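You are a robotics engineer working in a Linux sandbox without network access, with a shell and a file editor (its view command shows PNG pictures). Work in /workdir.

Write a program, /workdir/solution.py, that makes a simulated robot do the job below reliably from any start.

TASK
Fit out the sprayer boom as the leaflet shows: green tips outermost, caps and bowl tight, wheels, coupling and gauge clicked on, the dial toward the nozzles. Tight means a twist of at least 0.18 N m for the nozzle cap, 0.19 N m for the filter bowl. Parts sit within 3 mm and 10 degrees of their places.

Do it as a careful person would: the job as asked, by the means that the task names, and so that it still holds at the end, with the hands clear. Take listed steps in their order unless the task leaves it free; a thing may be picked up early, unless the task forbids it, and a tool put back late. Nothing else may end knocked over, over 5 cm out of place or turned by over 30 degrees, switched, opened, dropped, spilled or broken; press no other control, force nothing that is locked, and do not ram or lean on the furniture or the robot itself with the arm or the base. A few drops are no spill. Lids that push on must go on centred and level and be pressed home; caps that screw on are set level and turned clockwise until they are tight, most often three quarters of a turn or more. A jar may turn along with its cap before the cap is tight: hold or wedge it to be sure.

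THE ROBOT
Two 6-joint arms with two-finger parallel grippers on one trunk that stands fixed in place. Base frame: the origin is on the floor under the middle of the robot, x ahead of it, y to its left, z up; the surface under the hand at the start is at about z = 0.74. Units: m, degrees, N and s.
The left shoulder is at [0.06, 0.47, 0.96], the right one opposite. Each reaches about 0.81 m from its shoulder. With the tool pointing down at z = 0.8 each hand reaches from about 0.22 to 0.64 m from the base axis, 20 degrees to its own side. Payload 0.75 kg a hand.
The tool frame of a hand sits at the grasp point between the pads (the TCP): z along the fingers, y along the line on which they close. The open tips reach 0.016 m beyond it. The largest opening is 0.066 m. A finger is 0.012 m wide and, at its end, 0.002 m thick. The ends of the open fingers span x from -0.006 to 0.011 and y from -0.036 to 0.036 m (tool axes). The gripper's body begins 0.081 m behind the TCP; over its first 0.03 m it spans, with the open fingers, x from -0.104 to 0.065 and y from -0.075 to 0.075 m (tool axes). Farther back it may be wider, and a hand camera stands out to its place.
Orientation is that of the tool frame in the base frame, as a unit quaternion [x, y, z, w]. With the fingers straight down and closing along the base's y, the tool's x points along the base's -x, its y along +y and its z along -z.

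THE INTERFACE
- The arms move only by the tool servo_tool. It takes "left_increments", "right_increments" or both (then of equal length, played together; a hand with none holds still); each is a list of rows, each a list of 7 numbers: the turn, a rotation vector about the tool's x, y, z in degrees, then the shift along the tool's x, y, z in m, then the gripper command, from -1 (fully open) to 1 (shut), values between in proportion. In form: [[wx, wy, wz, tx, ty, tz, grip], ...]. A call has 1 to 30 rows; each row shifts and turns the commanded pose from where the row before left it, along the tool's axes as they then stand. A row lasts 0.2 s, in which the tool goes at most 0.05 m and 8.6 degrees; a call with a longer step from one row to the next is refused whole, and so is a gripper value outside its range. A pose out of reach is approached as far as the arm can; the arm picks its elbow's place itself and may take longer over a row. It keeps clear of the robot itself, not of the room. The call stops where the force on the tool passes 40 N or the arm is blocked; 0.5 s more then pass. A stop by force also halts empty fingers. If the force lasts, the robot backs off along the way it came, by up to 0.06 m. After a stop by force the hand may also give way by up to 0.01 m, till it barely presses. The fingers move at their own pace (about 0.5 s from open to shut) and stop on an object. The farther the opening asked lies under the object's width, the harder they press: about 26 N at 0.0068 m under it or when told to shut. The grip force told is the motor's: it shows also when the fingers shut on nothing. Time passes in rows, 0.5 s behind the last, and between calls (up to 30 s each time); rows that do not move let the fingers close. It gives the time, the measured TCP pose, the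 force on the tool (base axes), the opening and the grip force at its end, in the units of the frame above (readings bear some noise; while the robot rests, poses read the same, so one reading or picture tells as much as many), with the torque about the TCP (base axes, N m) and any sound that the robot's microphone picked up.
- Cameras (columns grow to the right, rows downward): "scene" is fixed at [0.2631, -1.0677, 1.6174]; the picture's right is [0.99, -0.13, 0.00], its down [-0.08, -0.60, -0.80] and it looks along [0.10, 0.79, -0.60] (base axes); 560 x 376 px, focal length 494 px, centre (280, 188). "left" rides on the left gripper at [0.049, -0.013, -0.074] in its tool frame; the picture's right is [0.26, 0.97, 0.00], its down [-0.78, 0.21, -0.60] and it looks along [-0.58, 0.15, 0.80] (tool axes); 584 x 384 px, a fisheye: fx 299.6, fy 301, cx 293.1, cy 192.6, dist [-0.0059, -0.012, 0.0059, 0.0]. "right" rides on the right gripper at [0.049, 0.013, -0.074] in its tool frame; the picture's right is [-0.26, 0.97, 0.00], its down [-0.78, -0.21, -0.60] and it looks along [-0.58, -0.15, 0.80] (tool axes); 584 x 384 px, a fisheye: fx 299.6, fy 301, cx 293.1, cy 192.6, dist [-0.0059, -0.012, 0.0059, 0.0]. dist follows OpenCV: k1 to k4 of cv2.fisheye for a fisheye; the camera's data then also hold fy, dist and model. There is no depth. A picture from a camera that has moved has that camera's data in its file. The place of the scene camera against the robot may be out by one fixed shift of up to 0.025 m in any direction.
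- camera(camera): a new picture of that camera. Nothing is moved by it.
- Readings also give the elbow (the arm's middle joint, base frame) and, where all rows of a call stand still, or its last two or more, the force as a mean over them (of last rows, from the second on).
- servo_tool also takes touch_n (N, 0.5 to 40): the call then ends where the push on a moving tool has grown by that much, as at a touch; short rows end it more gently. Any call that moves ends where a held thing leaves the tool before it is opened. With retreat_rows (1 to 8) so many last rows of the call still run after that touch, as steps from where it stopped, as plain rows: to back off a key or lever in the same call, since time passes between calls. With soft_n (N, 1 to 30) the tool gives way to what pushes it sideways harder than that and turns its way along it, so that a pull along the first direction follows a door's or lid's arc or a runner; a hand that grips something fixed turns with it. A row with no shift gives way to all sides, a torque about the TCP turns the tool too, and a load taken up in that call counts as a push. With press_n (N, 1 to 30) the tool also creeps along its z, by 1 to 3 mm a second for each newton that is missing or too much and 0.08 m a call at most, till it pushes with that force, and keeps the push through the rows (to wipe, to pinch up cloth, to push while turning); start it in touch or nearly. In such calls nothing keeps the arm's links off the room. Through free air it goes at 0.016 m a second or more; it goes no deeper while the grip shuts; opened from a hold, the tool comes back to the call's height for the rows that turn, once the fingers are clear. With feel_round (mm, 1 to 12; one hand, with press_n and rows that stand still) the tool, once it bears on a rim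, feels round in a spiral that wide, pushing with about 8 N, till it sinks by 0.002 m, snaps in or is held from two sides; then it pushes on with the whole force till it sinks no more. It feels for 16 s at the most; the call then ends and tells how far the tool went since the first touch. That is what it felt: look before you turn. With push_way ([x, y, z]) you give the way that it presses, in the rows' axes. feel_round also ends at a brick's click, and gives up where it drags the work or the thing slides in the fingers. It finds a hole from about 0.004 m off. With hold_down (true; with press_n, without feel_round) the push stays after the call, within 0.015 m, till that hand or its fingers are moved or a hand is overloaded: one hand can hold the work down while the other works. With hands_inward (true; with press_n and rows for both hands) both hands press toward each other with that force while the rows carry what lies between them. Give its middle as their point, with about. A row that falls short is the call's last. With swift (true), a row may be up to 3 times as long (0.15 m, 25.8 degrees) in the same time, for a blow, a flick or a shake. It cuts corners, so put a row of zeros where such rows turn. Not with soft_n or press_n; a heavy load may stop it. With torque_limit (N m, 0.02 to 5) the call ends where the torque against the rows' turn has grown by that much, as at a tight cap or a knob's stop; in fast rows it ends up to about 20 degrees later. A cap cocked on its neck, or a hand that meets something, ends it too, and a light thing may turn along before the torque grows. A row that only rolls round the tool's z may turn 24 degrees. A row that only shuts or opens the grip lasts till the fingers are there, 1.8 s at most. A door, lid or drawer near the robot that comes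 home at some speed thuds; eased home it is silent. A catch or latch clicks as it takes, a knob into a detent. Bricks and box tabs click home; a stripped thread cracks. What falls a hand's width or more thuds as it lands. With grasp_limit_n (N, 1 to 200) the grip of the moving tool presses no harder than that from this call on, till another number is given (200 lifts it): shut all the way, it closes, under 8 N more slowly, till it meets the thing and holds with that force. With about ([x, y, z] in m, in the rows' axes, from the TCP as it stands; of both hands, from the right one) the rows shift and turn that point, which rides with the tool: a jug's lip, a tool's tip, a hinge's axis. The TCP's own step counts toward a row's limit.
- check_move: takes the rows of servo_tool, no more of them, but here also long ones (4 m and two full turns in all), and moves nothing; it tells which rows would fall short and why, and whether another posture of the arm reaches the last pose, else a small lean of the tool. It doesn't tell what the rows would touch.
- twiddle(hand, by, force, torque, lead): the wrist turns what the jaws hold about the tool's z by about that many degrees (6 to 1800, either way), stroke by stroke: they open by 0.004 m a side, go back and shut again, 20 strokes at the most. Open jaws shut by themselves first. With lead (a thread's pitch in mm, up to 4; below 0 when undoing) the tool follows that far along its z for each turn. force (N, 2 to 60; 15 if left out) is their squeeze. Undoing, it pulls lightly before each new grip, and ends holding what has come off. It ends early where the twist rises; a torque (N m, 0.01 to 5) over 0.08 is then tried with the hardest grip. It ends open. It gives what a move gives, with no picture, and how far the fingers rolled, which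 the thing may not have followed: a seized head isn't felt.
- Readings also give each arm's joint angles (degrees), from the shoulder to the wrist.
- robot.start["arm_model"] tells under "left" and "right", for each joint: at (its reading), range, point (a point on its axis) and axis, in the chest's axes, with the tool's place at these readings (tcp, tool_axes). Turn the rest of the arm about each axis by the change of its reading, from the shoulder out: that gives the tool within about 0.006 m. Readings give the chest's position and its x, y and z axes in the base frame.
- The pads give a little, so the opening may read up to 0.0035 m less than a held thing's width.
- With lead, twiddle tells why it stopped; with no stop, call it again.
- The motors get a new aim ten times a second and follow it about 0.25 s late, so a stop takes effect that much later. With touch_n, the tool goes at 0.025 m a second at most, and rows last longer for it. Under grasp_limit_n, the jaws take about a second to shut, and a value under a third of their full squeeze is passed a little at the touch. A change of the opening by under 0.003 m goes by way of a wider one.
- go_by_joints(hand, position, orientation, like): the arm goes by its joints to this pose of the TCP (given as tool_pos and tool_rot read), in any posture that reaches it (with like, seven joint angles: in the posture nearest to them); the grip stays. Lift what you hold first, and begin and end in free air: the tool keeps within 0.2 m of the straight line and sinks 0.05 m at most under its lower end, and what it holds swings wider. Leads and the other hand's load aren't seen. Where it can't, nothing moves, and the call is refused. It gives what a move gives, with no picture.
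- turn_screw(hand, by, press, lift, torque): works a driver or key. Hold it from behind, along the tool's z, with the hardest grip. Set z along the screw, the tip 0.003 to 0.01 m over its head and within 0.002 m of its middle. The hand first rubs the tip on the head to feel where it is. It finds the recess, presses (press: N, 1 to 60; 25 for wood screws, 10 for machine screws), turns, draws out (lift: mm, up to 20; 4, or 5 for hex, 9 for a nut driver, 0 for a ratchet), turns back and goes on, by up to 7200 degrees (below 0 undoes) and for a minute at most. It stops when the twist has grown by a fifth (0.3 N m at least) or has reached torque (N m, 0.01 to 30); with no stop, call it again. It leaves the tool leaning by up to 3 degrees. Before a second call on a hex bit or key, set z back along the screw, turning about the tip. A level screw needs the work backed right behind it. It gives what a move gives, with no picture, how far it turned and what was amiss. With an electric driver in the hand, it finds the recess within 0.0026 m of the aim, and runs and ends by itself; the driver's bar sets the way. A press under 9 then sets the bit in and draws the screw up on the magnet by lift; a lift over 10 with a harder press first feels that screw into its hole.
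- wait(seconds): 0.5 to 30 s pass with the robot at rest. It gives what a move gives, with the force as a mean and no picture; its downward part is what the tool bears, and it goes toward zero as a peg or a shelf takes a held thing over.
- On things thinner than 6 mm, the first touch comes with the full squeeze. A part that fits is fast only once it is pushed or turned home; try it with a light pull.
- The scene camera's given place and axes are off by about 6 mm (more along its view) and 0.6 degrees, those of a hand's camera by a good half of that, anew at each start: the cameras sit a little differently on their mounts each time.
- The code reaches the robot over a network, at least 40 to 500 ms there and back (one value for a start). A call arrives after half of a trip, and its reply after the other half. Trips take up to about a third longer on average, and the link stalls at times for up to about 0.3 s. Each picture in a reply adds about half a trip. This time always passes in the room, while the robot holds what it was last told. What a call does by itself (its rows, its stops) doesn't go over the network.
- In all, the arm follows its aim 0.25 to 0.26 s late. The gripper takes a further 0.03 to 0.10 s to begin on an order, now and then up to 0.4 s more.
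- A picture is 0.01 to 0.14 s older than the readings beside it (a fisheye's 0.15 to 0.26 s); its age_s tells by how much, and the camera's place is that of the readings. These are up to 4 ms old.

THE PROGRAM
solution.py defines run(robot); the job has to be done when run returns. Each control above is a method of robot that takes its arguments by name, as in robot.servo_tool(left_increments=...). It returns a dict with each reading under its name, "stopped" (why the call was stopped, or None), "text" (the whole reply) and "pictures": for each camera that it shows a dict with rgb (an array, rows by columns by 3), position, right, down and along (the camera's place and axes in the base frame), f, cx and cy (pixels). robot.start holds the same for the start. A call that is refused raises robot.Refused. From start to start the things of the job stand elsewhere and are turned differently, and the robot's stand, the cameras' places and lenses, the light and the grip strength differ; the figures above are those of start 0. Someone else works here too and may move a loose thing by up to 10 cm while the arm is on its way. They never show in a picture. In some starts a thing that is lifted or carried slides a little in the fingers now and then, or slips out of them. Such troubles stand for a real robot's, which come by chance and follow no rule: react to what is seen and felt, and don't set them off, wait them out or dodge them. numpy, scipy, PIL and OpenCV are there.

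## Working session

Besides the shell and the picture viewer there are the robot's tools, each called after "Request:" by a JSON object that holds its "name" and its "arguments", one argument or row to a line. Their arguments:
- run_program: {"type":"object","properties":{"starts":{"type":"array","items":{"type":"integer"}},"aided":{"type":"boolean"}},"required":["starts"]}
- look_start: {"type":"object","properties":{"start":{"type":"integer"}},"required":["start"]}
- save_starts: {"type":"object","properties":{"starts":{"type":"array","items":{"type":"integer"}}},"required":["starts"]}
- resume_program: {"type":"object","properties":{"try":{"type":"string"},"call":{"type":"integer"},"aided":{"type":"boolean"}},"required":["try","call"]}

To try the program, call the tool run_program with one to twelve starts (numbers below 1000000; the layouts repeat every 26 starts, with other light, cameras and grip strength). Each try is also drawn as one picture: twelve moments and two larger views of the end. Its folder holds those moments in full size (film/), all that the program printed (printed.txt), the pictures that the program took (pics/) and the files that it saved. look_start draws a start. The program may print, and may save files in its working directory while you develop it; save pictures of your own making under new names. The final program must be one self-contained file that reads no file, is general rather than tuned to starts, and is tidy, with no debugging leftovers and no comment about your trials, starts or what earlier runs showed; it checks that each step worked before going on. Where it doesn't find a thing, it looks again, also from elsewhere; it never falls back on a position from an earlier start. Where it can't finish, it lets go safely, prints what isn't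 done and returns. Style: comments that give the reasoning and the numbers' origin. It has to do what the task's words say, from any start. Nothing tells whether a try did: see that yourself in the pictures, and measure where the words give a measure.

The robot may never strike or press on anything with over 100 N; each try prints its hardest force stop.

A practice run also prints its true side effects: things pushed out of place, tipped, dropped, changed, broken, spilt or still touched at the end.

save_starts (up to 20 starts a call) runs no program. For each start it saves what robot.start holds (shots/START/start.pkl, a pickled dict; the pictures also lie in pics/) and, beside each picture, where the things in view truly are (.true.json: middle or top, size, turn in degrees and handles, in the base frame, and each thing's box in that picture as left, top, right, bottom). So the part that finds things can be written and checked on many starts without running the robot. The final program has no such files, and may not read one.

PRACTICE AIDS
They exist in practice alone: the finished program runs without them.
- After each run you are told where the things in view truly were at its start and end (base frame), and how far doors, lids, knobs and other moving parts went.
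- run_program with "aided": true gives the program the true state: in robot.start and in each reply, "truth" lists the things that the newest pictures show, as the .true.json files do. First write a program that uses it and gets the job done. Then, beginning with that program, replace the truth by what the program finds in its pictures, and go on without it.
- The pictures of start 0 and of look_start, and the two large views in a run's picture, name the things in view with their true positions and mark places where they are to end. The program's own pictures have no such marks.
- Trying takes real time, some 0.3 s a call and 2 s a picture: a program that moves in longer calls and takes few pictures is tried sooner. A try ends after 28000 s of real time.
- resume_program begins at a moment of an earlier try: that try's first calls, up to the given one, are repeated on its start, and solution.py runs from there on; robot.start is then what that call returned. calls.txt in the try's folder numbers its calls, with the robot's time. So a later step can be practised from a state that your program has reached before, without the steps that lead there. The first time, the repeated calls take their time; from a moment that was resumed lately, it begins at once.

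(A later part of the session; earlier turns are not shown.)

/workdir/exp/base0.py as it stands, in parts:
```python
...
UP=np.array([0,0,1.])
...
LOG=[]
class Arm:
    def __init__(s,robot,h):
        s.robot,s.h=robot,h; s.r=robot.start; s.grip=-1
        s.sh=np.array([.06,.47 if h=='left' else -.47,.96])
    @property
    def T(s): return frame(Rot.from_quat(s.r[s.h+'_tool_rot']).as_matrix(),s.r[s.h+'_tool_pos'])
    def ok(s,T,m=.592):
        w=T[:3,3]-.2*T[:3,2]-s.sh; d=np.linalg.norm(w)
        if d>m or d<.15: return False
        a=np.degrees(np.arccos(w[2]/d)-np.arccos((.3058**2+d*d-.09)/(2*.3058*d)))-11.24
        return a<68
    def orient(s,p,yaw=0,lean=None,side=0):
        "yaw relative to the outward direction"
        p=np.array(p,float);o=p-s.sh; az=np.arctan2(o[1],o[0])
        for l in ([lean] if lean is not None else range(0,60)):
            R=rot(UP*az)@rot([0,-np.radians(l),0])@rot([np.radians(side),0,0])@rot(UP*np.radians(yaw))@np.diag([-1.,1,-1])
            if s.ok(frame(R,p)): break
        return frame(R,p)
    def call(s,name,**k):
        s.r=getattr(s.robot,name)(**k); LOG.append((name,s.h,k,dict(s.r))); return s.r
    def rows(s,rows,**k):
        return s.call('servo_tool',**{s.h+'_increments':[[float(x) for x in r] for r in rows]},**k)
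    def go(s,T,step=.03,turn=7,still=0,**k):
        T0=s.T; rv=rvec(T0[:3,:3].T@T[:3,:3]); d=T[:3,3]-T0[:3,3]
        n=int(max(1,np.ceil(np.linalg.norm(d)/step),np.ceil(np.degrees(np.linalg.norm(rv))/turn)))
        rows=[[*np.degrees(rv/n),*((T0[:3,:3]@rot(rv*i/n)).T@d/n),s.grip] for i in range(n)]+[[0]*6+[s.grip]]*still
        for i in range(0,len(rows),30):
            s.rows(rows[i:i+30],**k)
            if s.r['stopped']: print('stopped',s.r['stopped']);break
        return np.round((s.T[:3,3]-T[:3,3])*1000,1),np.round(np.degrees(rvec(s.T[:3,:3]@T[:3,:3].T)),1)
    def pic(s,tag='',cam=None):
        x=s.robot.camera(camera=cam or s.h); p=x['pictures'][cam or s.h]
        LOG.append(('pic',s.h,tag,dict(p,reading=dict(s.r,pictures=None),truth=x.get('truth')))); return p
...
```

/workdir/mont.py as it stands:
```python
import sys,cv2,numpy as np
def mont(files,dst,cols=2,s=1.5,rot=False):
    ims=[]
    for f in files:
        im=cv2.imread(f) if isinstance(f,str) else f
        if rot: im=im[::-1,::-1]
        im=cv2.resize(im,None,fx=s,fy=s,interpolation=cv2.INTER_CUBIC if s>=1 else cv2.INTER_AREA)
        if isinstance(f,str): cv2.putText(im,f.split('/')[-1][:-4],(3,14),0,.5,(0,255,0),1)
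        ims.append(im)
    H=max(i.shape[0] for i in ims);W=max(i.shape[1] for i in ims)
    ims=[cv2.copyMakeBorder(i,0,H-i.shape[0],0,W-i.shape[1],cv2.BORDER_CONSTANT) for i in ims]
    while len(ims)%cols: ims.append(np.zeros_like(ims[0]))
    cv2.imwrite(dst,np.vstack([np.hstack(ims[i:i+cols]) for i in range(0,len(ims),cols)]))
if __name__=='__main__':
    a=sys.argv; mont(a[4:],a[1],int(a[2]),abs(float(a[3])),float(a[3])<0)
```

```bash
cd /workdir; cat > kin.py <<'E'
import numpy as np,pickle
from scipy.spatial.transform import Rotation as Rot
np.set_printoptions(suppress=True,linewidth=200,precision=4)
def rot(v): return Rot.from_rotvec(v).as_matrix()
def rvec(R): return Rot.from_matrix(R).as_rotvec()
def frame(R,p):
    T=np.eye(4);T[:3,:3]=R;T[:3,3]=p;return T
J6=[0,1,3,4,5,6]
def pose(r,h): return frame(Rot.from_quat(r[h+'_tool_rot']).as_matrix(),r[h+'_tool_pos'])
class Kin:
    def __init__(s,start,h):
        m=start['arm_model'][h]; c=np.array([0,0,.96])
        s.q0=np.radians(m['at'])[J6]; s.P=np.array(m['point'])[J6]+c; s.A=np.array(m['axis'])[J6]; s.A/=np.linalg.norm(s.A,axis=1)[:,None]
        s.T0=frame(Rot.from_matrix(np.array(m['tool_axes']).T).as_matrix(),m['tcp']+c)
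    def fk(s,q,jac=False):
        T=np.eye(4);ax=[];pt=[]
        for a,p,d in zip(s.A,s.P,q-s.q0):
            ax.append(T[:3,:3]@a);pt.append(T[:3,:3]@p+T[:3,3])
            R=rot(a*d);T=T@frame(R,p-R@p)
        T=T@s.T0
        if jac: return T,np.vstack([np.cross(ax,T[:3,3]-np.array(pt)).T,np.array(ax).T])
        return T
    def ik(s,T,q):
        for i in range(20):
            F,J=s.fk(q,True); e=np.r_[T[:3,3]-F[:3,3],rvec(T[:3,:3]@F[:3,:3].T)]
            q=q+np.linalg.solve(J.T@J+1e-7*np.eye(6),J.T@e)
        return q
E
cat > a1.py <<'E'
from kin import *
st=pickle.load(open('shots/8/start.pkl','rb')); log=pickle.load(open('runs/005_start8/log.pkl','rb'))
h='right';K=Kin(st,h);C=pose(st,h)
for n,hh,k,r in log:
    if hh!=h or n!='servo_tool':continue
    for row in k[h+'_increments']: C=C@frame(rot(np.radians(row[:3])),row[3:6])
    M=pose(r,h); q=np.radians(r[h+'_joint angles'])[J6]
    qm=K.ik(M,q); qc=K.ik(C,q); _,J=K.fk(qm,True)
    tau=J.T@np.r_[r[h+'_contact_force'],r[h+'_wrist_torque']]
    print(len(k[h+'_increments']),np.round((M-C)[:3,3]*1000,1),np.round(np.degrees(qm-qc),2),np.round(tau,2),np.round(np.degrees(qm[:3]),2))
E
python3 a1.py
```

```text
12 [ 1.3  2.9 -2.3] [-0.    0.44  0.02  0.83 -0.37 -0.03] [-0.06 -0.01 -1.18  0.   -0.74  0.03] [  3.95 -11.14 114.33]
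2 [0.4 3.2 3.2] [-0.17 -0.3  -0.34  1.23  0.38 -0.77] [ 0.14 -0.53 -0.67  0.1   0.   -0.01] [  3.65  -9.4  121.  ]
6 [-4.4  3.8 -3.4] [ 0.05 -0.24  1.05  1.08 -0.25 -0.97] [ 0.22  0.03  1.2   0.12  0.83 -0.  ] [ 2.71 18.24 87.96]
12 [ 1.1 -0.  -2.6] [-0.4   0.61 -0.32  0.68  0.1  -0.07] [ 0.07  0.05 -1.43  0.1  -0.96  0.08] [ 25.95  10.82 104.15]
17 [ 0.7  0.7 -1.8] [-0.23  0.58 -0.42  0.6   0.31 -0.67] [-0.01 -0.11 -1.44  0.   -0.86 -0.03] [ 26.73   9.44 105.34]
11 [-1.2 -2.1  1.6] [-0.24 -0.39  0.31  0.36  0.25 -0.  ] [0.34 0.5  1.84 0.13 1.23 0.03] [43.36 21.1  71.95]
4 [ 0.  -0.1  3.1] [-0.03  0.69 -1.89  0.06  1.46  0.31] [-0.09  1.48  2.12 -0.05  1.68  0.08] [51.19 43.65 33.82]
8 [-0.4  1.3 -4.8] [ 0.1   1.14 -1.14  0.03  0.84 -0.61] [ 0.09 -0.24 -1.52  0.09 -1.34 -0.04] [51.13 41.82 52.39]
14 [ -3.4   1.6 -10.2] [ 0.37  1.17 -0.14  0.02  0.39  0.72] [ 0.28  0.59 -0.2   0.16 -0.55  0.05] [43.71 39.84 55.51]
7 [-2.1  0.6  0.8] [ 0.06 -0.02 -0.13  0.34  0.52  0.01] [0.26 0.67 1.9  0.09 1.51 0.06] [35.69 40.87 50.46]
3 [1.3 0.  5. ] [-0.26 -0.42 -0.19  0.49  0.12 -0.44] [-0.31 -0.74 -0.18 -0.14  0.19 -0.02] [35.67 43.73 58.16]
9 [0.6 0.7 3.1] [-0.15 -0.06 -0.49  0.47  0.4  -0.65] [ 0.3  -0.75 -0.02  0.09  0.4  -0.01] [36.14 44.35 58.17]
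11 [-1.7  1.2 -0.6] [-0.06  0.29 -0.43  0.76  0.63 -1.14] [ 0.38 -0.37 -0.42  0.06 -0.16 -0.09] [36.11 44.34 58.54]
11 [-2.7  1.9 -5.4] [ 0.06  0.77 -0.38  0.75  0.46 -0.88] [ 0.06  0.05  0.16 -0.05  0.08 -0.09] [36.14 44.44 58.57]
8 [-0.4  0.6 -6.9] [-0.11  1.29 -0.88  0.51  0.72  0.05] [-0.64  0.27 -1.57 -0.15 -1.29  0.06] [40.   35.26 76.98]
4 [-2.2  1.3  3. ] [ 0.14 -0.08 -0.43  0.32  0.68  0.14] [-0.05  0.54  1.87  0.    1.72  0.05] [48.88 51.27 44.65]
8 [-2.8  1.7  3. ] [ 0.32  0.06 -0.7   0.01  0.95  0.36] [0.05 0.45 1.49 0.07 1.42 0.08] [48.71 53.28 42.82]
11 [-2.6  2.2 -3. ] [ 0.26  0.65 -0.68  0.21  0.5   0.42] [ 0.02 -0.8  -1.65 -0.01 -1.36  0.05] [48.48 53.31 42.01]
3 [-3.3 -1.1  1.6] [ 0.04 -0.03 -0.39  0.31  1.36 -0.01] [-0.38  0.73  2.09 -0.08  2.05  0.05] [42.85 55.3  37.07]
11 [-0.2 -0.6  0.7] [-0.16  0.79 -1.79  0.45  1.72 -0.32] [-0.04  1.37  2.51 -0.01  2.19  0.  ] [42.87 56.77 35.47]
8 [ -0.8  -2.1 -14. ] [-0.23  1.51 -0.46  0.48  0.35 -0.76] [-0.29  0.14 -1.36 -0.14 -1.64 -0.06] [42.99 56.66 38.22]
9 [ 0.7 -2.  -0.8] [-0.28  0.35 -0.75  0.57  1.03  0.2 ] [-0.05  0.73  1.72  0.03  1.54  0.06] [47.91 56.8  37.06]
4 [-0.7  0.   0.8] [-0.05  0.29 -0.86  0.46  0.97 -0.1 ] [-0.21  0.17  1.04 -0.08  1.09  0.01] [56.54 58.05 36.76]
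4 [ -0.9   1.7 -11.3] [ 0.03  1.59 -1.02  0.89  0.68 -0.82] [-0.32 -0.11 -1.48 -0.03 -0.87  0.  ] [51.12 37.08 80.84]
9 [ 0.7 -3.   2.3] [-0.24 -0.68  0.86  0.02 -0.14 -0.73] [-0.27  0.57  1.97 -0.16  1.67 -0.06] [55.5  49.19 50.18]
6 [-1.8  1.1  2.2] [ 0.09  0.52 -1.4   0.34  1.4   0.17] [-0.57  1.37  2.51 -0.22  2.03  0.03] [48.2  50.32 40.84]
1 [-1.7  1.2  2.2] [ 0.07  0.71 -1.76  0.39  1.67  0.05] [-0.13  0.99  2.19 -0.06  1.9   0.05] [48.19 50.52 40.47]
1 [-1.4  1.6  2.2] [ 0.07  0.89 -2.1   0.39  1.83  0.04] [0.25 1.2  2.21 0.1  1.8  0.05] [48.19 50.52 40.47]
1 [-0.7  2.3  1.2] [ 0.05  1.04 -2.19  0.45  1.62  0.02] [ 0.06 -1.18 -1.25 -0.01 -0.69  0.05] [48.16 50.48 40.72]
1 [-0.4  2.5  1. ] [ 0.04  1.19 -2.43  0.45  1.72  0.01] [ 0.33 -0.83 -1.03  0.09 -0.65  0.03] [48.16 50.46 40.81]
1 [-1.5  1.3 -5.6] [ 0.11  1.23 -1.24  0.28  0.94 -0.08] [-0.13 -0.83 -1.96 -0.03 -1.69  0.01] [48.22 50.32 42.34]
1 [-1.8  0.6 -6.5] [ 0.08  1.01 -0.66  0.28  0.57 -0.11] [-0.21 -0.22 -0.65 -0.03 -0.61  0.03] [48.19 50.28 42.59]
1 [-2.4 -0.1 -6.1] [ 0.04  0.91 -0.54  0.37  0.77 -0.15] [0.06 1.73 1.89 0.03 1.06 0.01] [48.16 50.35 42.37]
1 [-2.2 -0.2 -3.4] [ 0.07  0.52 -0.32  0.23  0.62 -0.11] [ 0.05  1.16  1.73  0.05  1.24 -0.  ] [48.19 50.32 41.91]
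1 [-1.6  0.5  1.4] [ 0.06  0.14 -0.53  0.25  0.7  -0.11] [0.11 1.3  2.26 0.08 1.78 0.03] [48.18 50.31 41.01]
1 [-0.4  1.8 -1.4] [ 0.05  0.93 -1.48  0.29  0.97 -0.14] [-0.06 -1.25 -1.62 -0.   -1.06  0.  ] [48.16 50.37 41.43]
1 [-2.1  0.  -0.1] [ 0.04  0.16 -0.28  0.34  0.64 -0.15] [-0.25  0.94  1.92 -0.05  1.61  0.03] [48.15 50.33 41.26]
1 [-2.  0. -0.] [ 0.03  0.19 -0.34  0.34  0.68 -0.15] [ 0.13  1.29  2.15  0.03  1.66 -0.02] [48.14 50.36 41.19]
1 [-1.9  0.1 -0. ] [ 0.03  0.24 -0.45  0.34  0.73 -0.15] [ 0.06  1.25  1.97  0.03  1.46 -0.01] [48.14 50.41 41.09]
1 [-1.1  0.3  1.4] [-0.    0.33 -0.88  0.29  0.97 -0.18] [0.26 0.94 2.18 0.11 1.91 0.02] [48.16 50.5  40.65]
1 [-0.6 -0.1  1.4] [-0.06  0.35 -0.93  0.29  0.99 -0.24] [0.41 0.91 1.99 0.19 1.73 0.03] [48.15 50.53 40.6 ]
1 [-0.3 -0.3  1.4] [-0.09  0.24 -0.71  0.25  0.79 -0.27] [ 0.13  0.6   1.2   0.08  1.05 -0.01] [48.17 50.42 40.81]
1 [ 0.1 -0.7  1.3] [-0.14  0.24 -0.69  0.25  0.76 -0.32] [-0.13 -0.05  0.73 -0.06  0.88 -0.05] [48.17 50.42 40.83]
1 [-0.3 -0.2  1.3] [-0.08  0.27 -0.75  0.25  0.79 -0.26] [0.2  0.56 0.95 0.06 0.78 0.  ] [48.18 50.45 40.77]
1 [-0.5  0.1  1. ] [-0.05  0.44 -1.01  0.29  0.99 -0.23] [ 0.2   0.77  2.02  0.07  1.84 -0.02] [48.16 50.61 40.51]
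1 [-1.3  0.8  1. ] [ 0.05  0.44 -1.02  0.29  1.   -0.13] [-0.36  1.52  2.44 -0.1   1.88 -0.01] [48.16 50.61 40.51]
1 [-2.   1.5  1. ] [ 0.15  0.45 -1.03  0.29  1.   -0.03] [0.1  0.79 1.85 0.09 1.62 0.01] [48.16 50.61 40.51]
1 [-0.4  0.2  1.7] [-0.04  0.35 -0.98  0.25  0.94 -0.22] [-0.47  0.49  1.39 -0.16  1.3  -0.08] [48.17 50.52 40.55]
1 [-1.8  1.8  1.7] [ 0.17  0.44 -1.15  0.25  1.02 -0.01] [ 0.42 -0.33  0.26  0.16  0.54  0.05] [48.18 50.61 40.39]
1 [-1.7  1.7  1.6] [ 0.15  0.44 -1.13  0.25  1.   -0.02] [0.03 0.22 0.56 0.06 0.55 0.01] [48.16 50.6  40.42]
1 [-1.5  1.6  1.7] [ 0.13  0.46 -1.19  0.25  1.04 -0.05] [ 0.33 -0.32  0.22  0.13  0.47  0.02] [48.14 50.62 40.36]
1 [-1.4  1.6  2.1] [ 0.13  0.48 -1.3   0.25  1.14 -0.05] [-0.08 -0.14  0.28 -0.02  0.45  0.02] [48.14 50.65 40.33]
1 [-1.2  1.8  2.5] [ 0.09  0.52 -1.46  0.35  1.2  -0.09] [ 0.19 -0.56 -0.35  0.13 -0.05  0.04] [48.1  50.7  40.26]
1 [-1.   2.   2.9] [ 0.16  0.41 -1.32  0.15  1.01 -0.02] [ 0.08 -0.51 -0.36  0.07 -0.06  0.05] [48.17 50.59 40.48]
1 [-1.1  2.   3.2] [ 0.16  0.38 -1.32  0.15  1.04 -0.01] [-0.18 -0.8  -0.56 -0.06 -0.14 -0.01] [48.17 50.57 40.56]
1 [-1.1  1.9  2.6] [ 0.16  0.35 -1.16  0.15  0.91 -0.02] [-0.05 -0.73 -0.66  0.01 -0.29  0.03] [48.17 50.54 40.64]
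1 [-1.1  1.9  2. ] [ 0.16  0.36 -1.06  0.15  0.8  -0.02] [-0.18 -0.75 -0.04 -0.05  0.4   0.01] [48.17 50.54 40.65]
1 [-1.3  1.6  0.9] [ 0.13  0.38 -0.88  0.2   0.71 -0.04] [0.06 0.58 0.77 0.04 0.51 0.03] [48.14 50.54 40.67]
1 [-1.8  1.3 -0.3] [ 0.15  0.52 -0.92  0.19  0.86 -0.02] [-0.13  0.43  1.16 -0.07  1.04  0.03] [48.17 50.67 40.46]
1 [-1.5  1.5  1.7] [ 0.13  0.43 -1.13  0.25  1.01 -0.05] [ 0.36 -0.14  0.46  0.11  0.65  0.01] [48.14 50.6  40.59]
1 [-1.6  1.3 -0.3] [ 0.12  0.37 -0.63  0.25  0.57 -0.06] [-0.12  0.47  0.77 -0.02  0.57  0.02] [48.13 50.52 40.74]
1 [-1.6  1.3 -0.4] [ 0.12  0.37 -0.61  0.25  0.56 -0.06] [0.03 0.05 0.45 0.01 0.46 0.05] [48.13 50.52 40.76]
15 [ 0.9  1.3 -0.7] [-0.35  0.38 -0.25  0.9   0.12 -0.68] [-0.01 -0.12 -1.13  0.02 -0.7   0.03] [  3.36 -11.5  114.49]
1 [-0.4  1.4 -0.3] [-0.47  0.12 -0.06  1.13  0.2  -0.86] [ 0.15 -0.23 -1.36  0.16 -0.79  0.1 ] [  3.23 -11.76 114.67]
1 [-0.9  0.9 -0.4] [-0.41  0.1  -0.03  0.9   0.3  -0.74] [ 0.1  -0.01 -0.47  0.05 -0.34  0.01] [  3.3  -11.78 114.71]
1 [-1.   0.9 -0.4] [-0.57  0.08 -0.    1.13  0.3  -0.95] [ 0.1   0.34 -0.74  0.11 -0.77  0.06] [  3.14 -11.8  114.73]
1 [-1.5  0.2 -0.2] [-0.55  0.13 -0.09  0.9   0.57 -0.99] [ 0.02  0.16 -0.36 -0.01 -0.36 -0.05] [  3.16 -11.76 114.65]
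1 [-1.7  0.6 -0.4] [-0.62  0.1  -0.02  1.14  0.53 -1.  ] [ 0.09  0.23 -0.39  0.08 -0.46  0.04] [  3.08 -11.79 114.72]
```

```bash
cd /workdir
cat > a2.py <<'E'
from kin import *
import cv2
from mont import mont
log=pickle.load(open('runs/005_start0/log.pkl','rb'))
P=[r for n,h,k,r in log if n=='pic']
def im(i):
    x=np.ascontiguousarray(P[i]['rgb'][::-1,::-1,::-1]); x=(255*(x/255.)**.65).astype(np.uint8); cv2.putText(x,str(i),(3,14),0,.5,(0,255,0)); return x
mont([im(i) for i in (6,9,13,14,17,23)],'v/a.png',2,1.6)
E
python3 a2.py
```

```text
(no output)
```

View /workdir/v/a.png

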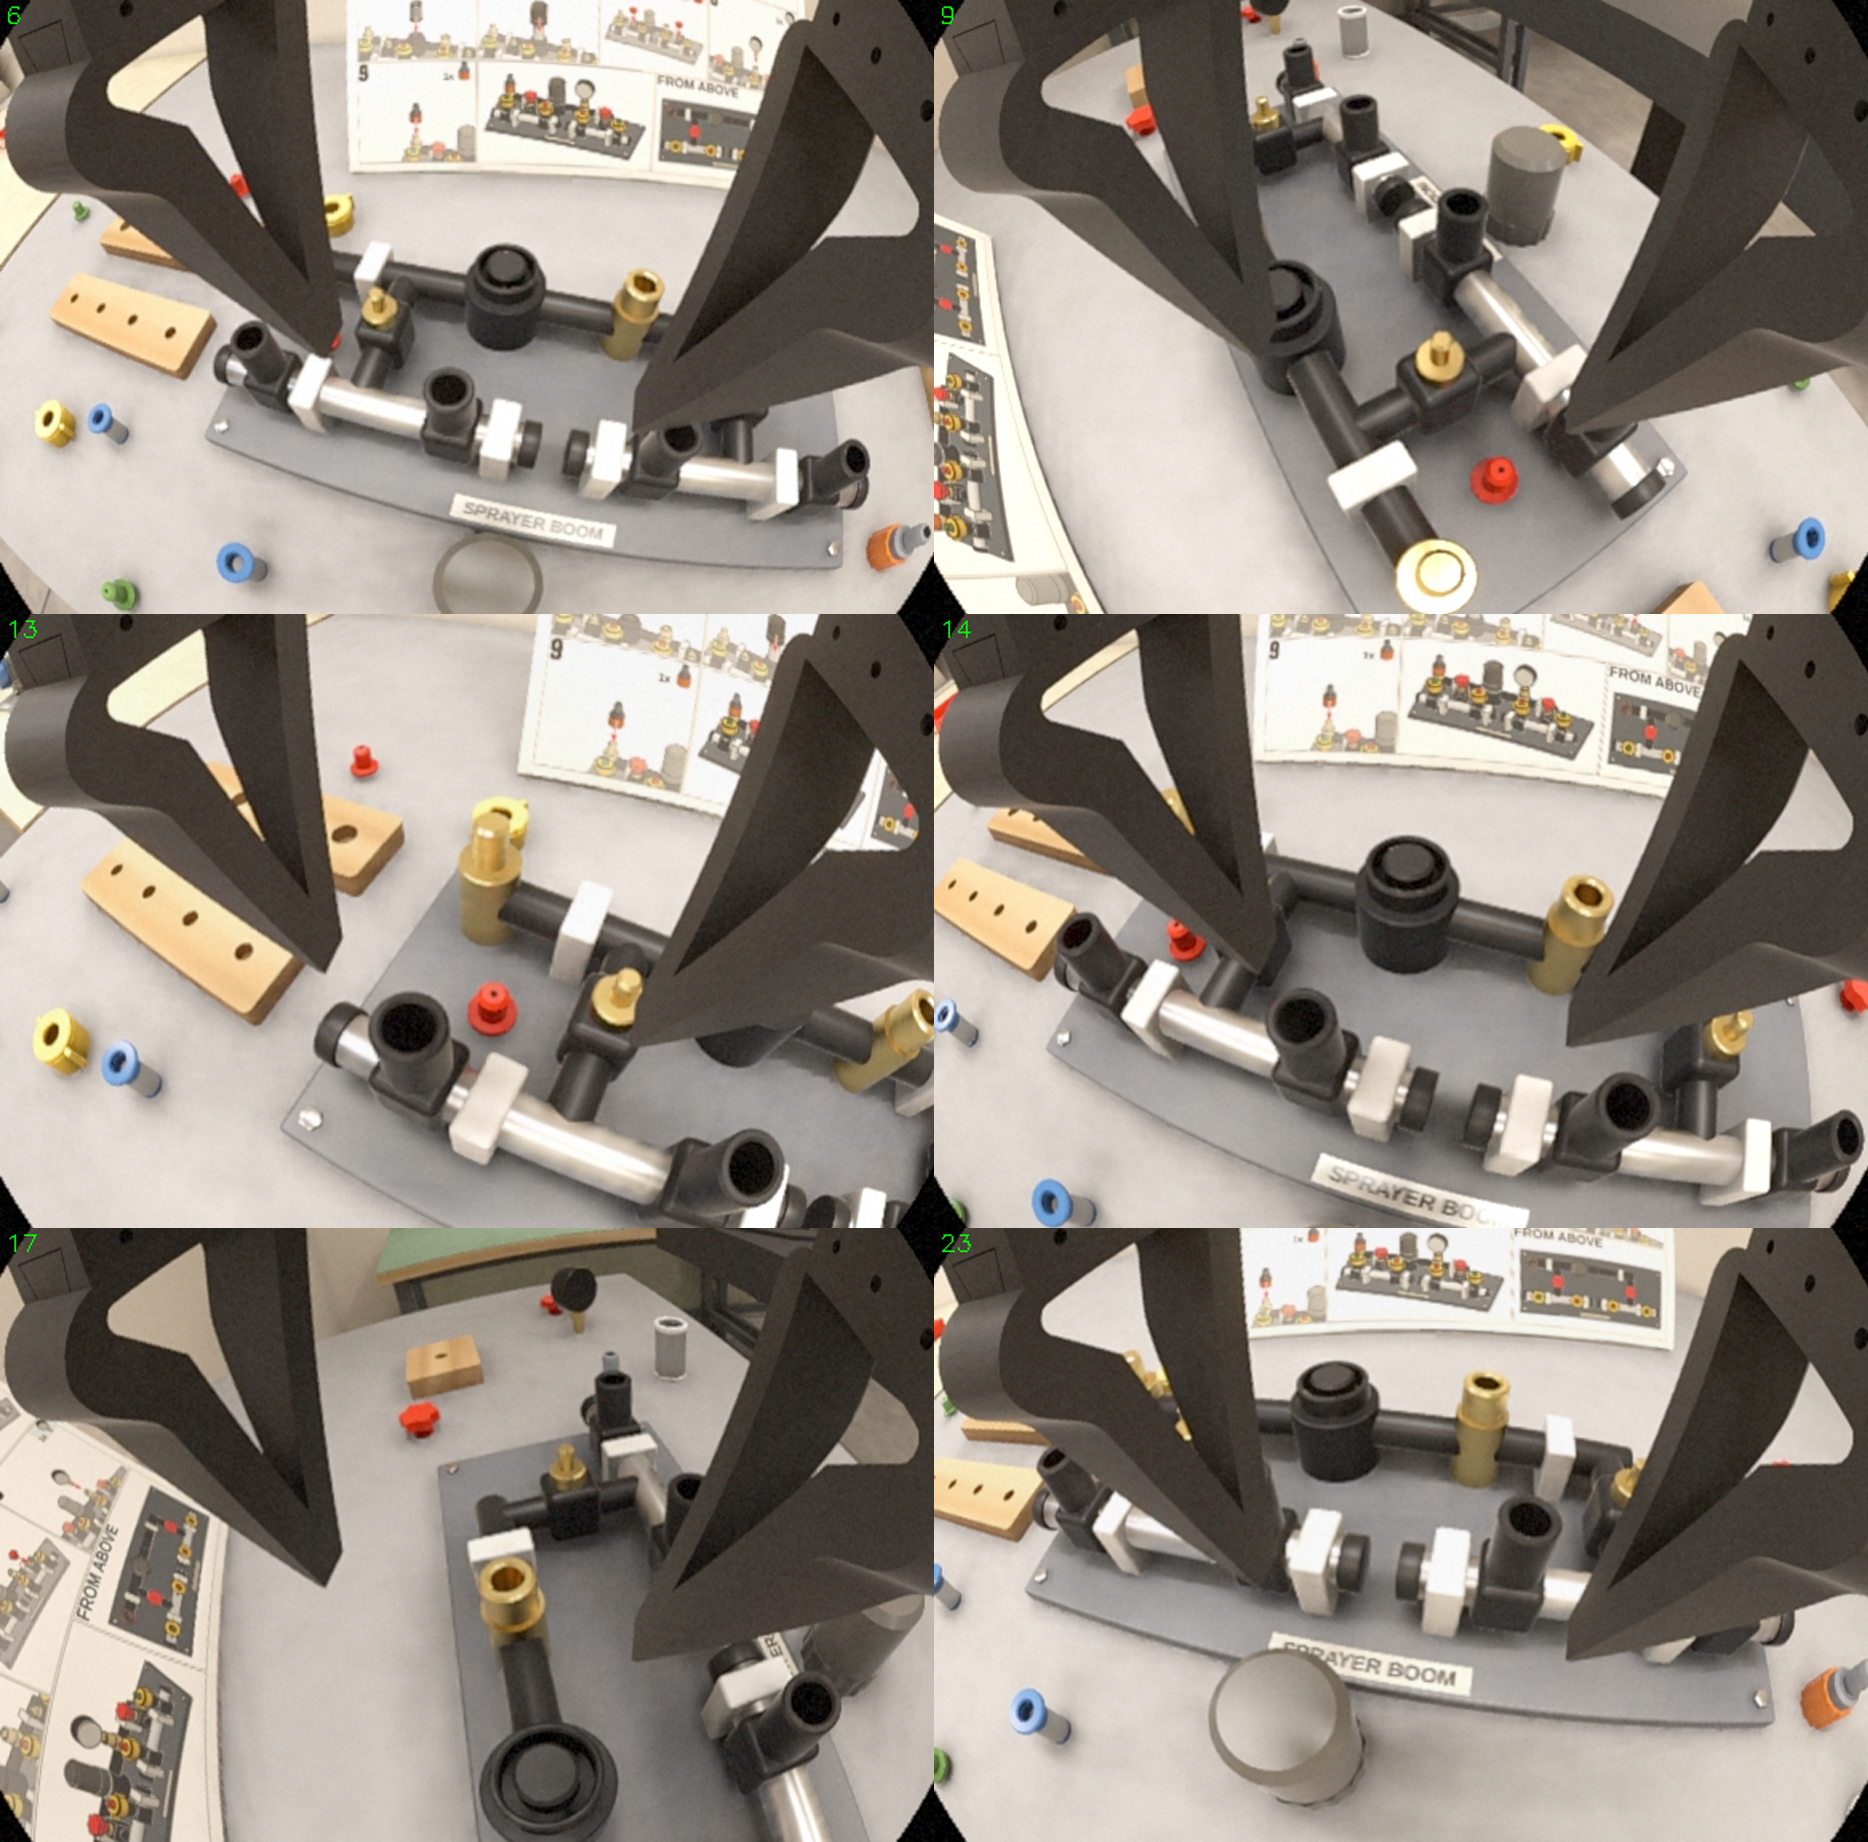

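```bash
cd /workdir; cat > a3.py <<'E'
from kin import *
import cv2
from mont import mont
from scipy.optimize import least_squares
log=pickle.load(open('runs/005_start0/log.pkl','rb'))
P=[r for n,h,k,r in log if n=='pic']
obs={6:dict(N1=(250,336),N2=(449,385),N3=(682,437),N4=(854,457),F=(505,263),G=(646,283),VL=(376,294),sNL=(222,426),sNR=(832,548),pNL=(205,436),pNR=(843,567),lTL=(456,494),lTR=(616,525),lBR=(614,547),lBL=(449,516),s1=(235,562),s2=(100,418),cap=(50,420),bowl=(488,585),cBL=(372,260),c1=(311,380),c2=(500,432),c3=(609,450),c4=(786,477)),
9:dict(N2=(529,204),N3=(425,105),N4=(365,50),VL=(507,340),VR=(327,100),C=(506,573),sNL=(731,466),pNL=(753,472),rt=(566,469),bowl=(594,146),s2=(877,538),scr=(419,11),cBL=(440,477),c3=(446,168),c4=(382,99)),
13:dict(N1=(409,411),N2=(753,551),VL=(627,365),C=(490,209),sNL=(310,505),pNL=(281,515),rt=(494,380),s2=(119,447),cap=(53,420),G=(925,395),rt2=(362,134),c1=(490,494),cBL=(588,300)),
14:dict(N1=(143,319),N2=(367,406),N3=(694,494),N4=(908,522),F=(472,247),G=(657,280),VR=(807,403),sNL=(129,424),pNL=(112,433),sFR=(856,386),s1=(117,586),s2=(12,402),lTL=(389,538),lTR=(595,595),lBL=(377,564),c1=(217,380),c2=(447,469),c3=(592,506),c4=(821,542)),
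17:dict(G=(508,350),N2=(811,477),F=(548,550),VR=(566,220),N4=(613,151),N3=(688,260),sFR=(452,240),scr=(670,95),wh=(420,187)),
23:dict(N1=(120,237),N3=(596,291),F=(401,149),G=(554,155),sNL=(107,348),sNR=(826,470),pNL=(92,359),pNR=(840,491),s1=(95,482),bowl=(343,487),lTL=(339,404),lTR=(538,440),lBR=(536,466),c2=(383,320),c3=(515,338))}
known=dict(s1=(.335,.153,.769),s2=(.371,.285,.769),cap=(.351,.348,.759),bowl=(.363,.035,.801),rt=(.475,.162,.772),scr=(.338,-.248,.792),rt2=(.604,.317,.762),wh=(.56,-.237,.761))
def camT(p): return frame(Rot.from_matrix(np.array([p['right'],p['down'],p['along']]).T).as_matrix(),p['position'])
def proj(p,T,X):
    x=(X-T[:3,3])@T[:3,:3]; r=np.hypot(x[0],x[1]); t=np.arctan2(r,x[2]); k=p['dist']; d=t*(1+k[0]*t**2+k[1]*t**4+k[2]*t**6)
    return np.array([p['f']*d*x[0]/r+p['cx'],p['fy']*d*x[1]/r+p['cy']])
names=sorted({k for o in obs.values() for k in o}-set(known)); ids=list(obs)
def res(x):
    X=dict(known,**{n:x[36+3*i:39+3*i] for i,n in enumerate(names)}); o=[]
    for j,i in enumerate(ids):
        T=camT(P[i]); T=frame(rot(x[6*j:6*j+3])@T[:3,:3],T[:3,3]+x[6*j+3:6*j+6])
        for n,(u,v) in obs[i].items(): o+=list(proj(P[i],T,np.array(X[n]))-[583.2-u/1.6,383.2-v/1.6])
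    return np.r_[o,x[:36]*10]
s=least_squares(res,np.r_[np.zeros(36),np.tile([.47,0,.78],len(names))],loss='soft_l1')
print(np.sqrt(np.mean(s.fun**2)))
for j,i in enumerate(ids): print(i,np.degrees(s.x[6*j:6*j+3]).round(1),(s.x[6*j+3:6*j+6]*1000).round(1))
X={n:s.x[36+3*i:39+3*i] for i,n in enumerate(names)}
d=X['N1']-X['N4']; yaw=np.arctan2(-d[0],d[1]); c=(X['sNL']+X['sFR'])/2; c[2]=.74; print(np.degrees(yaw),c)
for n in names: print(n,((X[n]-c)@rot([0,0,yaw])*1000).round(1))
def im(i):
    x=np.ascontiguousarray(P[i]['rgb'][:,:,::-1]); x=(255*(x/255.)**.6).astype(np.uint8); cv2.putText(x,str(i),(3,14),0,.5,(0,255,0)); return x
mont([im(i) for i in (28,25,26,27)],'v/a.png',2,1.6)
E
python3 a3.py
```

```text
0.6866237175142971
6 [0.4 0.  1.9] [ 0.1  1.  -1.4]
9 [ 0.1 -0.2  1.8] [ 0.6 -2.1 -0.6]
13 [ 0.4 -0.4  1.5] [-3.1  0.9 -1.5]
14 [-0.2  0.3  1.9] [-0.1  2.1 -0.1]
17 [ 0.1 -0.6  1.6] [-0.3 -2.4  0.9]
23 [0.1 0.1 2. ] [ 0.1  1.  -0. ]
0.13674734522731985 [0.4719 0.0189 0.74  ]
C [ 47.7 166.6  72. ]
F [47.2 44.1 61.8]
G [ 46.9 -30.7  69.3]
N1 [-36.2 151.5  74.4]
N2 [-36.2  51.5  75.2]
N3 [-36.3 -48.8  75.2]
N4 [ -36.2 -144.8   77.1]
VL [  6.4 101.3  70.2]
VR [  6.5 -95.8  72.6]
c1 [-38.  125.1  45.8]
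c2 [-36.6  27.3  40.3]
c3 [-36.9 -24.8  43.9]
c4 [ -36.8 -123.4   45.3]
cBL [ 47.2 123.5  43.1]
lBL [-75.4  44.1   7.3]
lBR [-76.  -40.9  16.2]
lTL [-64.2  42.8  13.1]
lTR [-63.9 -40.7  13.3]
pNL [-77.9 194.7  10.7]
pNR [ -80.5 -180.8   25.6]
sFR [  68.6 -185.2   12.1]
sNL [-68.6 185.2  13. ]
sNR [ -68.4 -177.3   20.1]
```

View /workdir/v/a.png

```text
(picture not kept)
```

```bash
cd /workdir; python3 - <<'E'
s=open('exp/base0.py').read()
k=open('kin.py').read()
kin=k[k.index('J6='):]
s=s.replace("LOG=[]","LOG=[]\n"+kin)
s=s.replace("s.grip=-1\n","s.grip=-1; s.C=s.T; s.K=Kin(robot.start,h)\n")
s=s.replace("    def rows(s,rows,**k):\n","    def rows(s,rows,**k):\n        for row in rows: s.C=s.C@frame(rot(np.radians(row[:3])),row[3:6])\n")
s=s.replace("T0=s.T; rv","T0=s.C; rv")
s=s.replace("    def ok(s","    @property\n    def q(s): return s.K.ik(s.T,np.radians(s.r[s.h+'_joint angles'])[J6])\n    def ok(s")
open('exp/base1.py','w').write(s)
E
cat > exp/e2.py <<'E'
def main(robot,L,R):
    for a,sg in ((L,1),(R,-1)): a.go(a.orient([.35,sg*.45,1.0]))
    if abs(robot.start['left_tool_pos'][0]-.403)<.001:
      for a,name,p in [(L,'strainer',[.377,.543,.769]),(L,'green',[.548,.52,.762]),(L,'red',[.604,.317,.762]),(L,'cap',[.351,.348,.759]),(R,'bowl',[.363,.035,.801]),(R,'screen',[.338,-.248,.792]),(R,'coupling',[.395,-.23,.786]),(R,'wheel',[.56,-.237,.761]),(R,'gauge',[.384,-.376,.816])]:
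        p=np.array(p); o=p-a.sh;o[2]=0;o/=np.linalg.norm(o)
        a.go(a.orient([p[0],p[1],.9]))
        for off,z,yaw,lean in [(0,.03,0,0),(0,.03,-70,0),(0,.03,70,0),(-.05,.03,0,20),(-.04,.0,0,35)]:
            a.go(a.orient(p+o*off+UP*z,yaw,lean)); a.pic(name)
        a.go(a.orient([p[0]-o[0]*.04,p[1]-o[1]*.04,.9]))
        if name=='cap': a.go(a.orient([.35,.45,1.0]))
      return
    a=L
    a.go(a.orient([.44,.05,.9])); q0=a.K.ik(a.C,a.q)
    for j in (0,1,2,3,4,5):
        for d in list(range(1,7))+list(range(5,-7,-1))+list(range(-5,1)):
            q=q0.copy(); q[j]+=np.radians(d*(.15 if j==0 else .25)); a.go(a.K.fk(q)); LOG.append(('id',j,q,a.q))
    for i in range(4): a.call('wait',seconds=1); LOG.append(('id',9,q,a.q))
    a.go(a.orient([.35,.45,1.0]))
    a=R; a.grip=1
    p=np.array([.58,-.28,.9]); a.go(a.orient(p))
    for z in (.79,.77,.76,.755,.75,.745,.74,.73,.72,.71,.72,.73,.74,.75,.76,.77,.79):
        p[2]=z; a.go(a.orient(p),step=.005 if z<.78 else .02); LOG.append(('press',0,a.C,a.T))
        if z in (.77,.74,.71): a.pic('press')
    p[2]=.73; a.go(a.orient(p),step=.004,touch_n=4); LOG.append(('press',1,a.C,a.T)); print(a.r['text'][:200],a.r['stopped'])
    a.rows([[0,0,0,0,0,-.02,1]]); LOG.append(('press',2,a.C,a.T))
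    a.rows([[0,0,0,0,0,.005,1]]*3); LOG.append(('press',2,a.C,a.T))
    a.rows([[0,0,0,0,0,0,1]]*20,press_n=10); LOG.append(('press',3,a.C,a.T)); print(a.r['text'][:200],a.r['stopped'],[k for k in a.r if k not in robot.start])
    a.rows([[0,0,0,0,0,0,1]]); LOG.append(('press',4,a.C,a.T))
    a.rows([[0,0,0,0,0,-.03,1]]); LOG.append(('press',5,a.C,a.T))
E
cat exp/base1.py exp/e2.py > solution.py; python3 - <<'E'
import json
for i in (3,4,13,20):
    print(i,[(t['name'],t['centre']) for t in json.load(open(f'/workdir/shots/{i}/pics/000_scene.true.json'))['things'] if t['centre'][1]<-.1 and t['centre'][0]>.45])
E
```

```text
3 [('red spray tip', [0.652, -0.136, 0.751]), ('filter screen', [0.603, -0.388, 0.766]), ('nozzle cap', [0.593, -0.119, 0.749]), ('filter bowl', [0.454, -0.631, 0.77])]
4 [('valve wheel', [0.483, -0.346, 0.75])]
13 [('filter bowl', [0.627, -0.218, 0.77])]
20 [('filter bowl', [0.612, -0.175, 0.77]), ('valve wheel', [0.599, -0.414, 0.75])]
```

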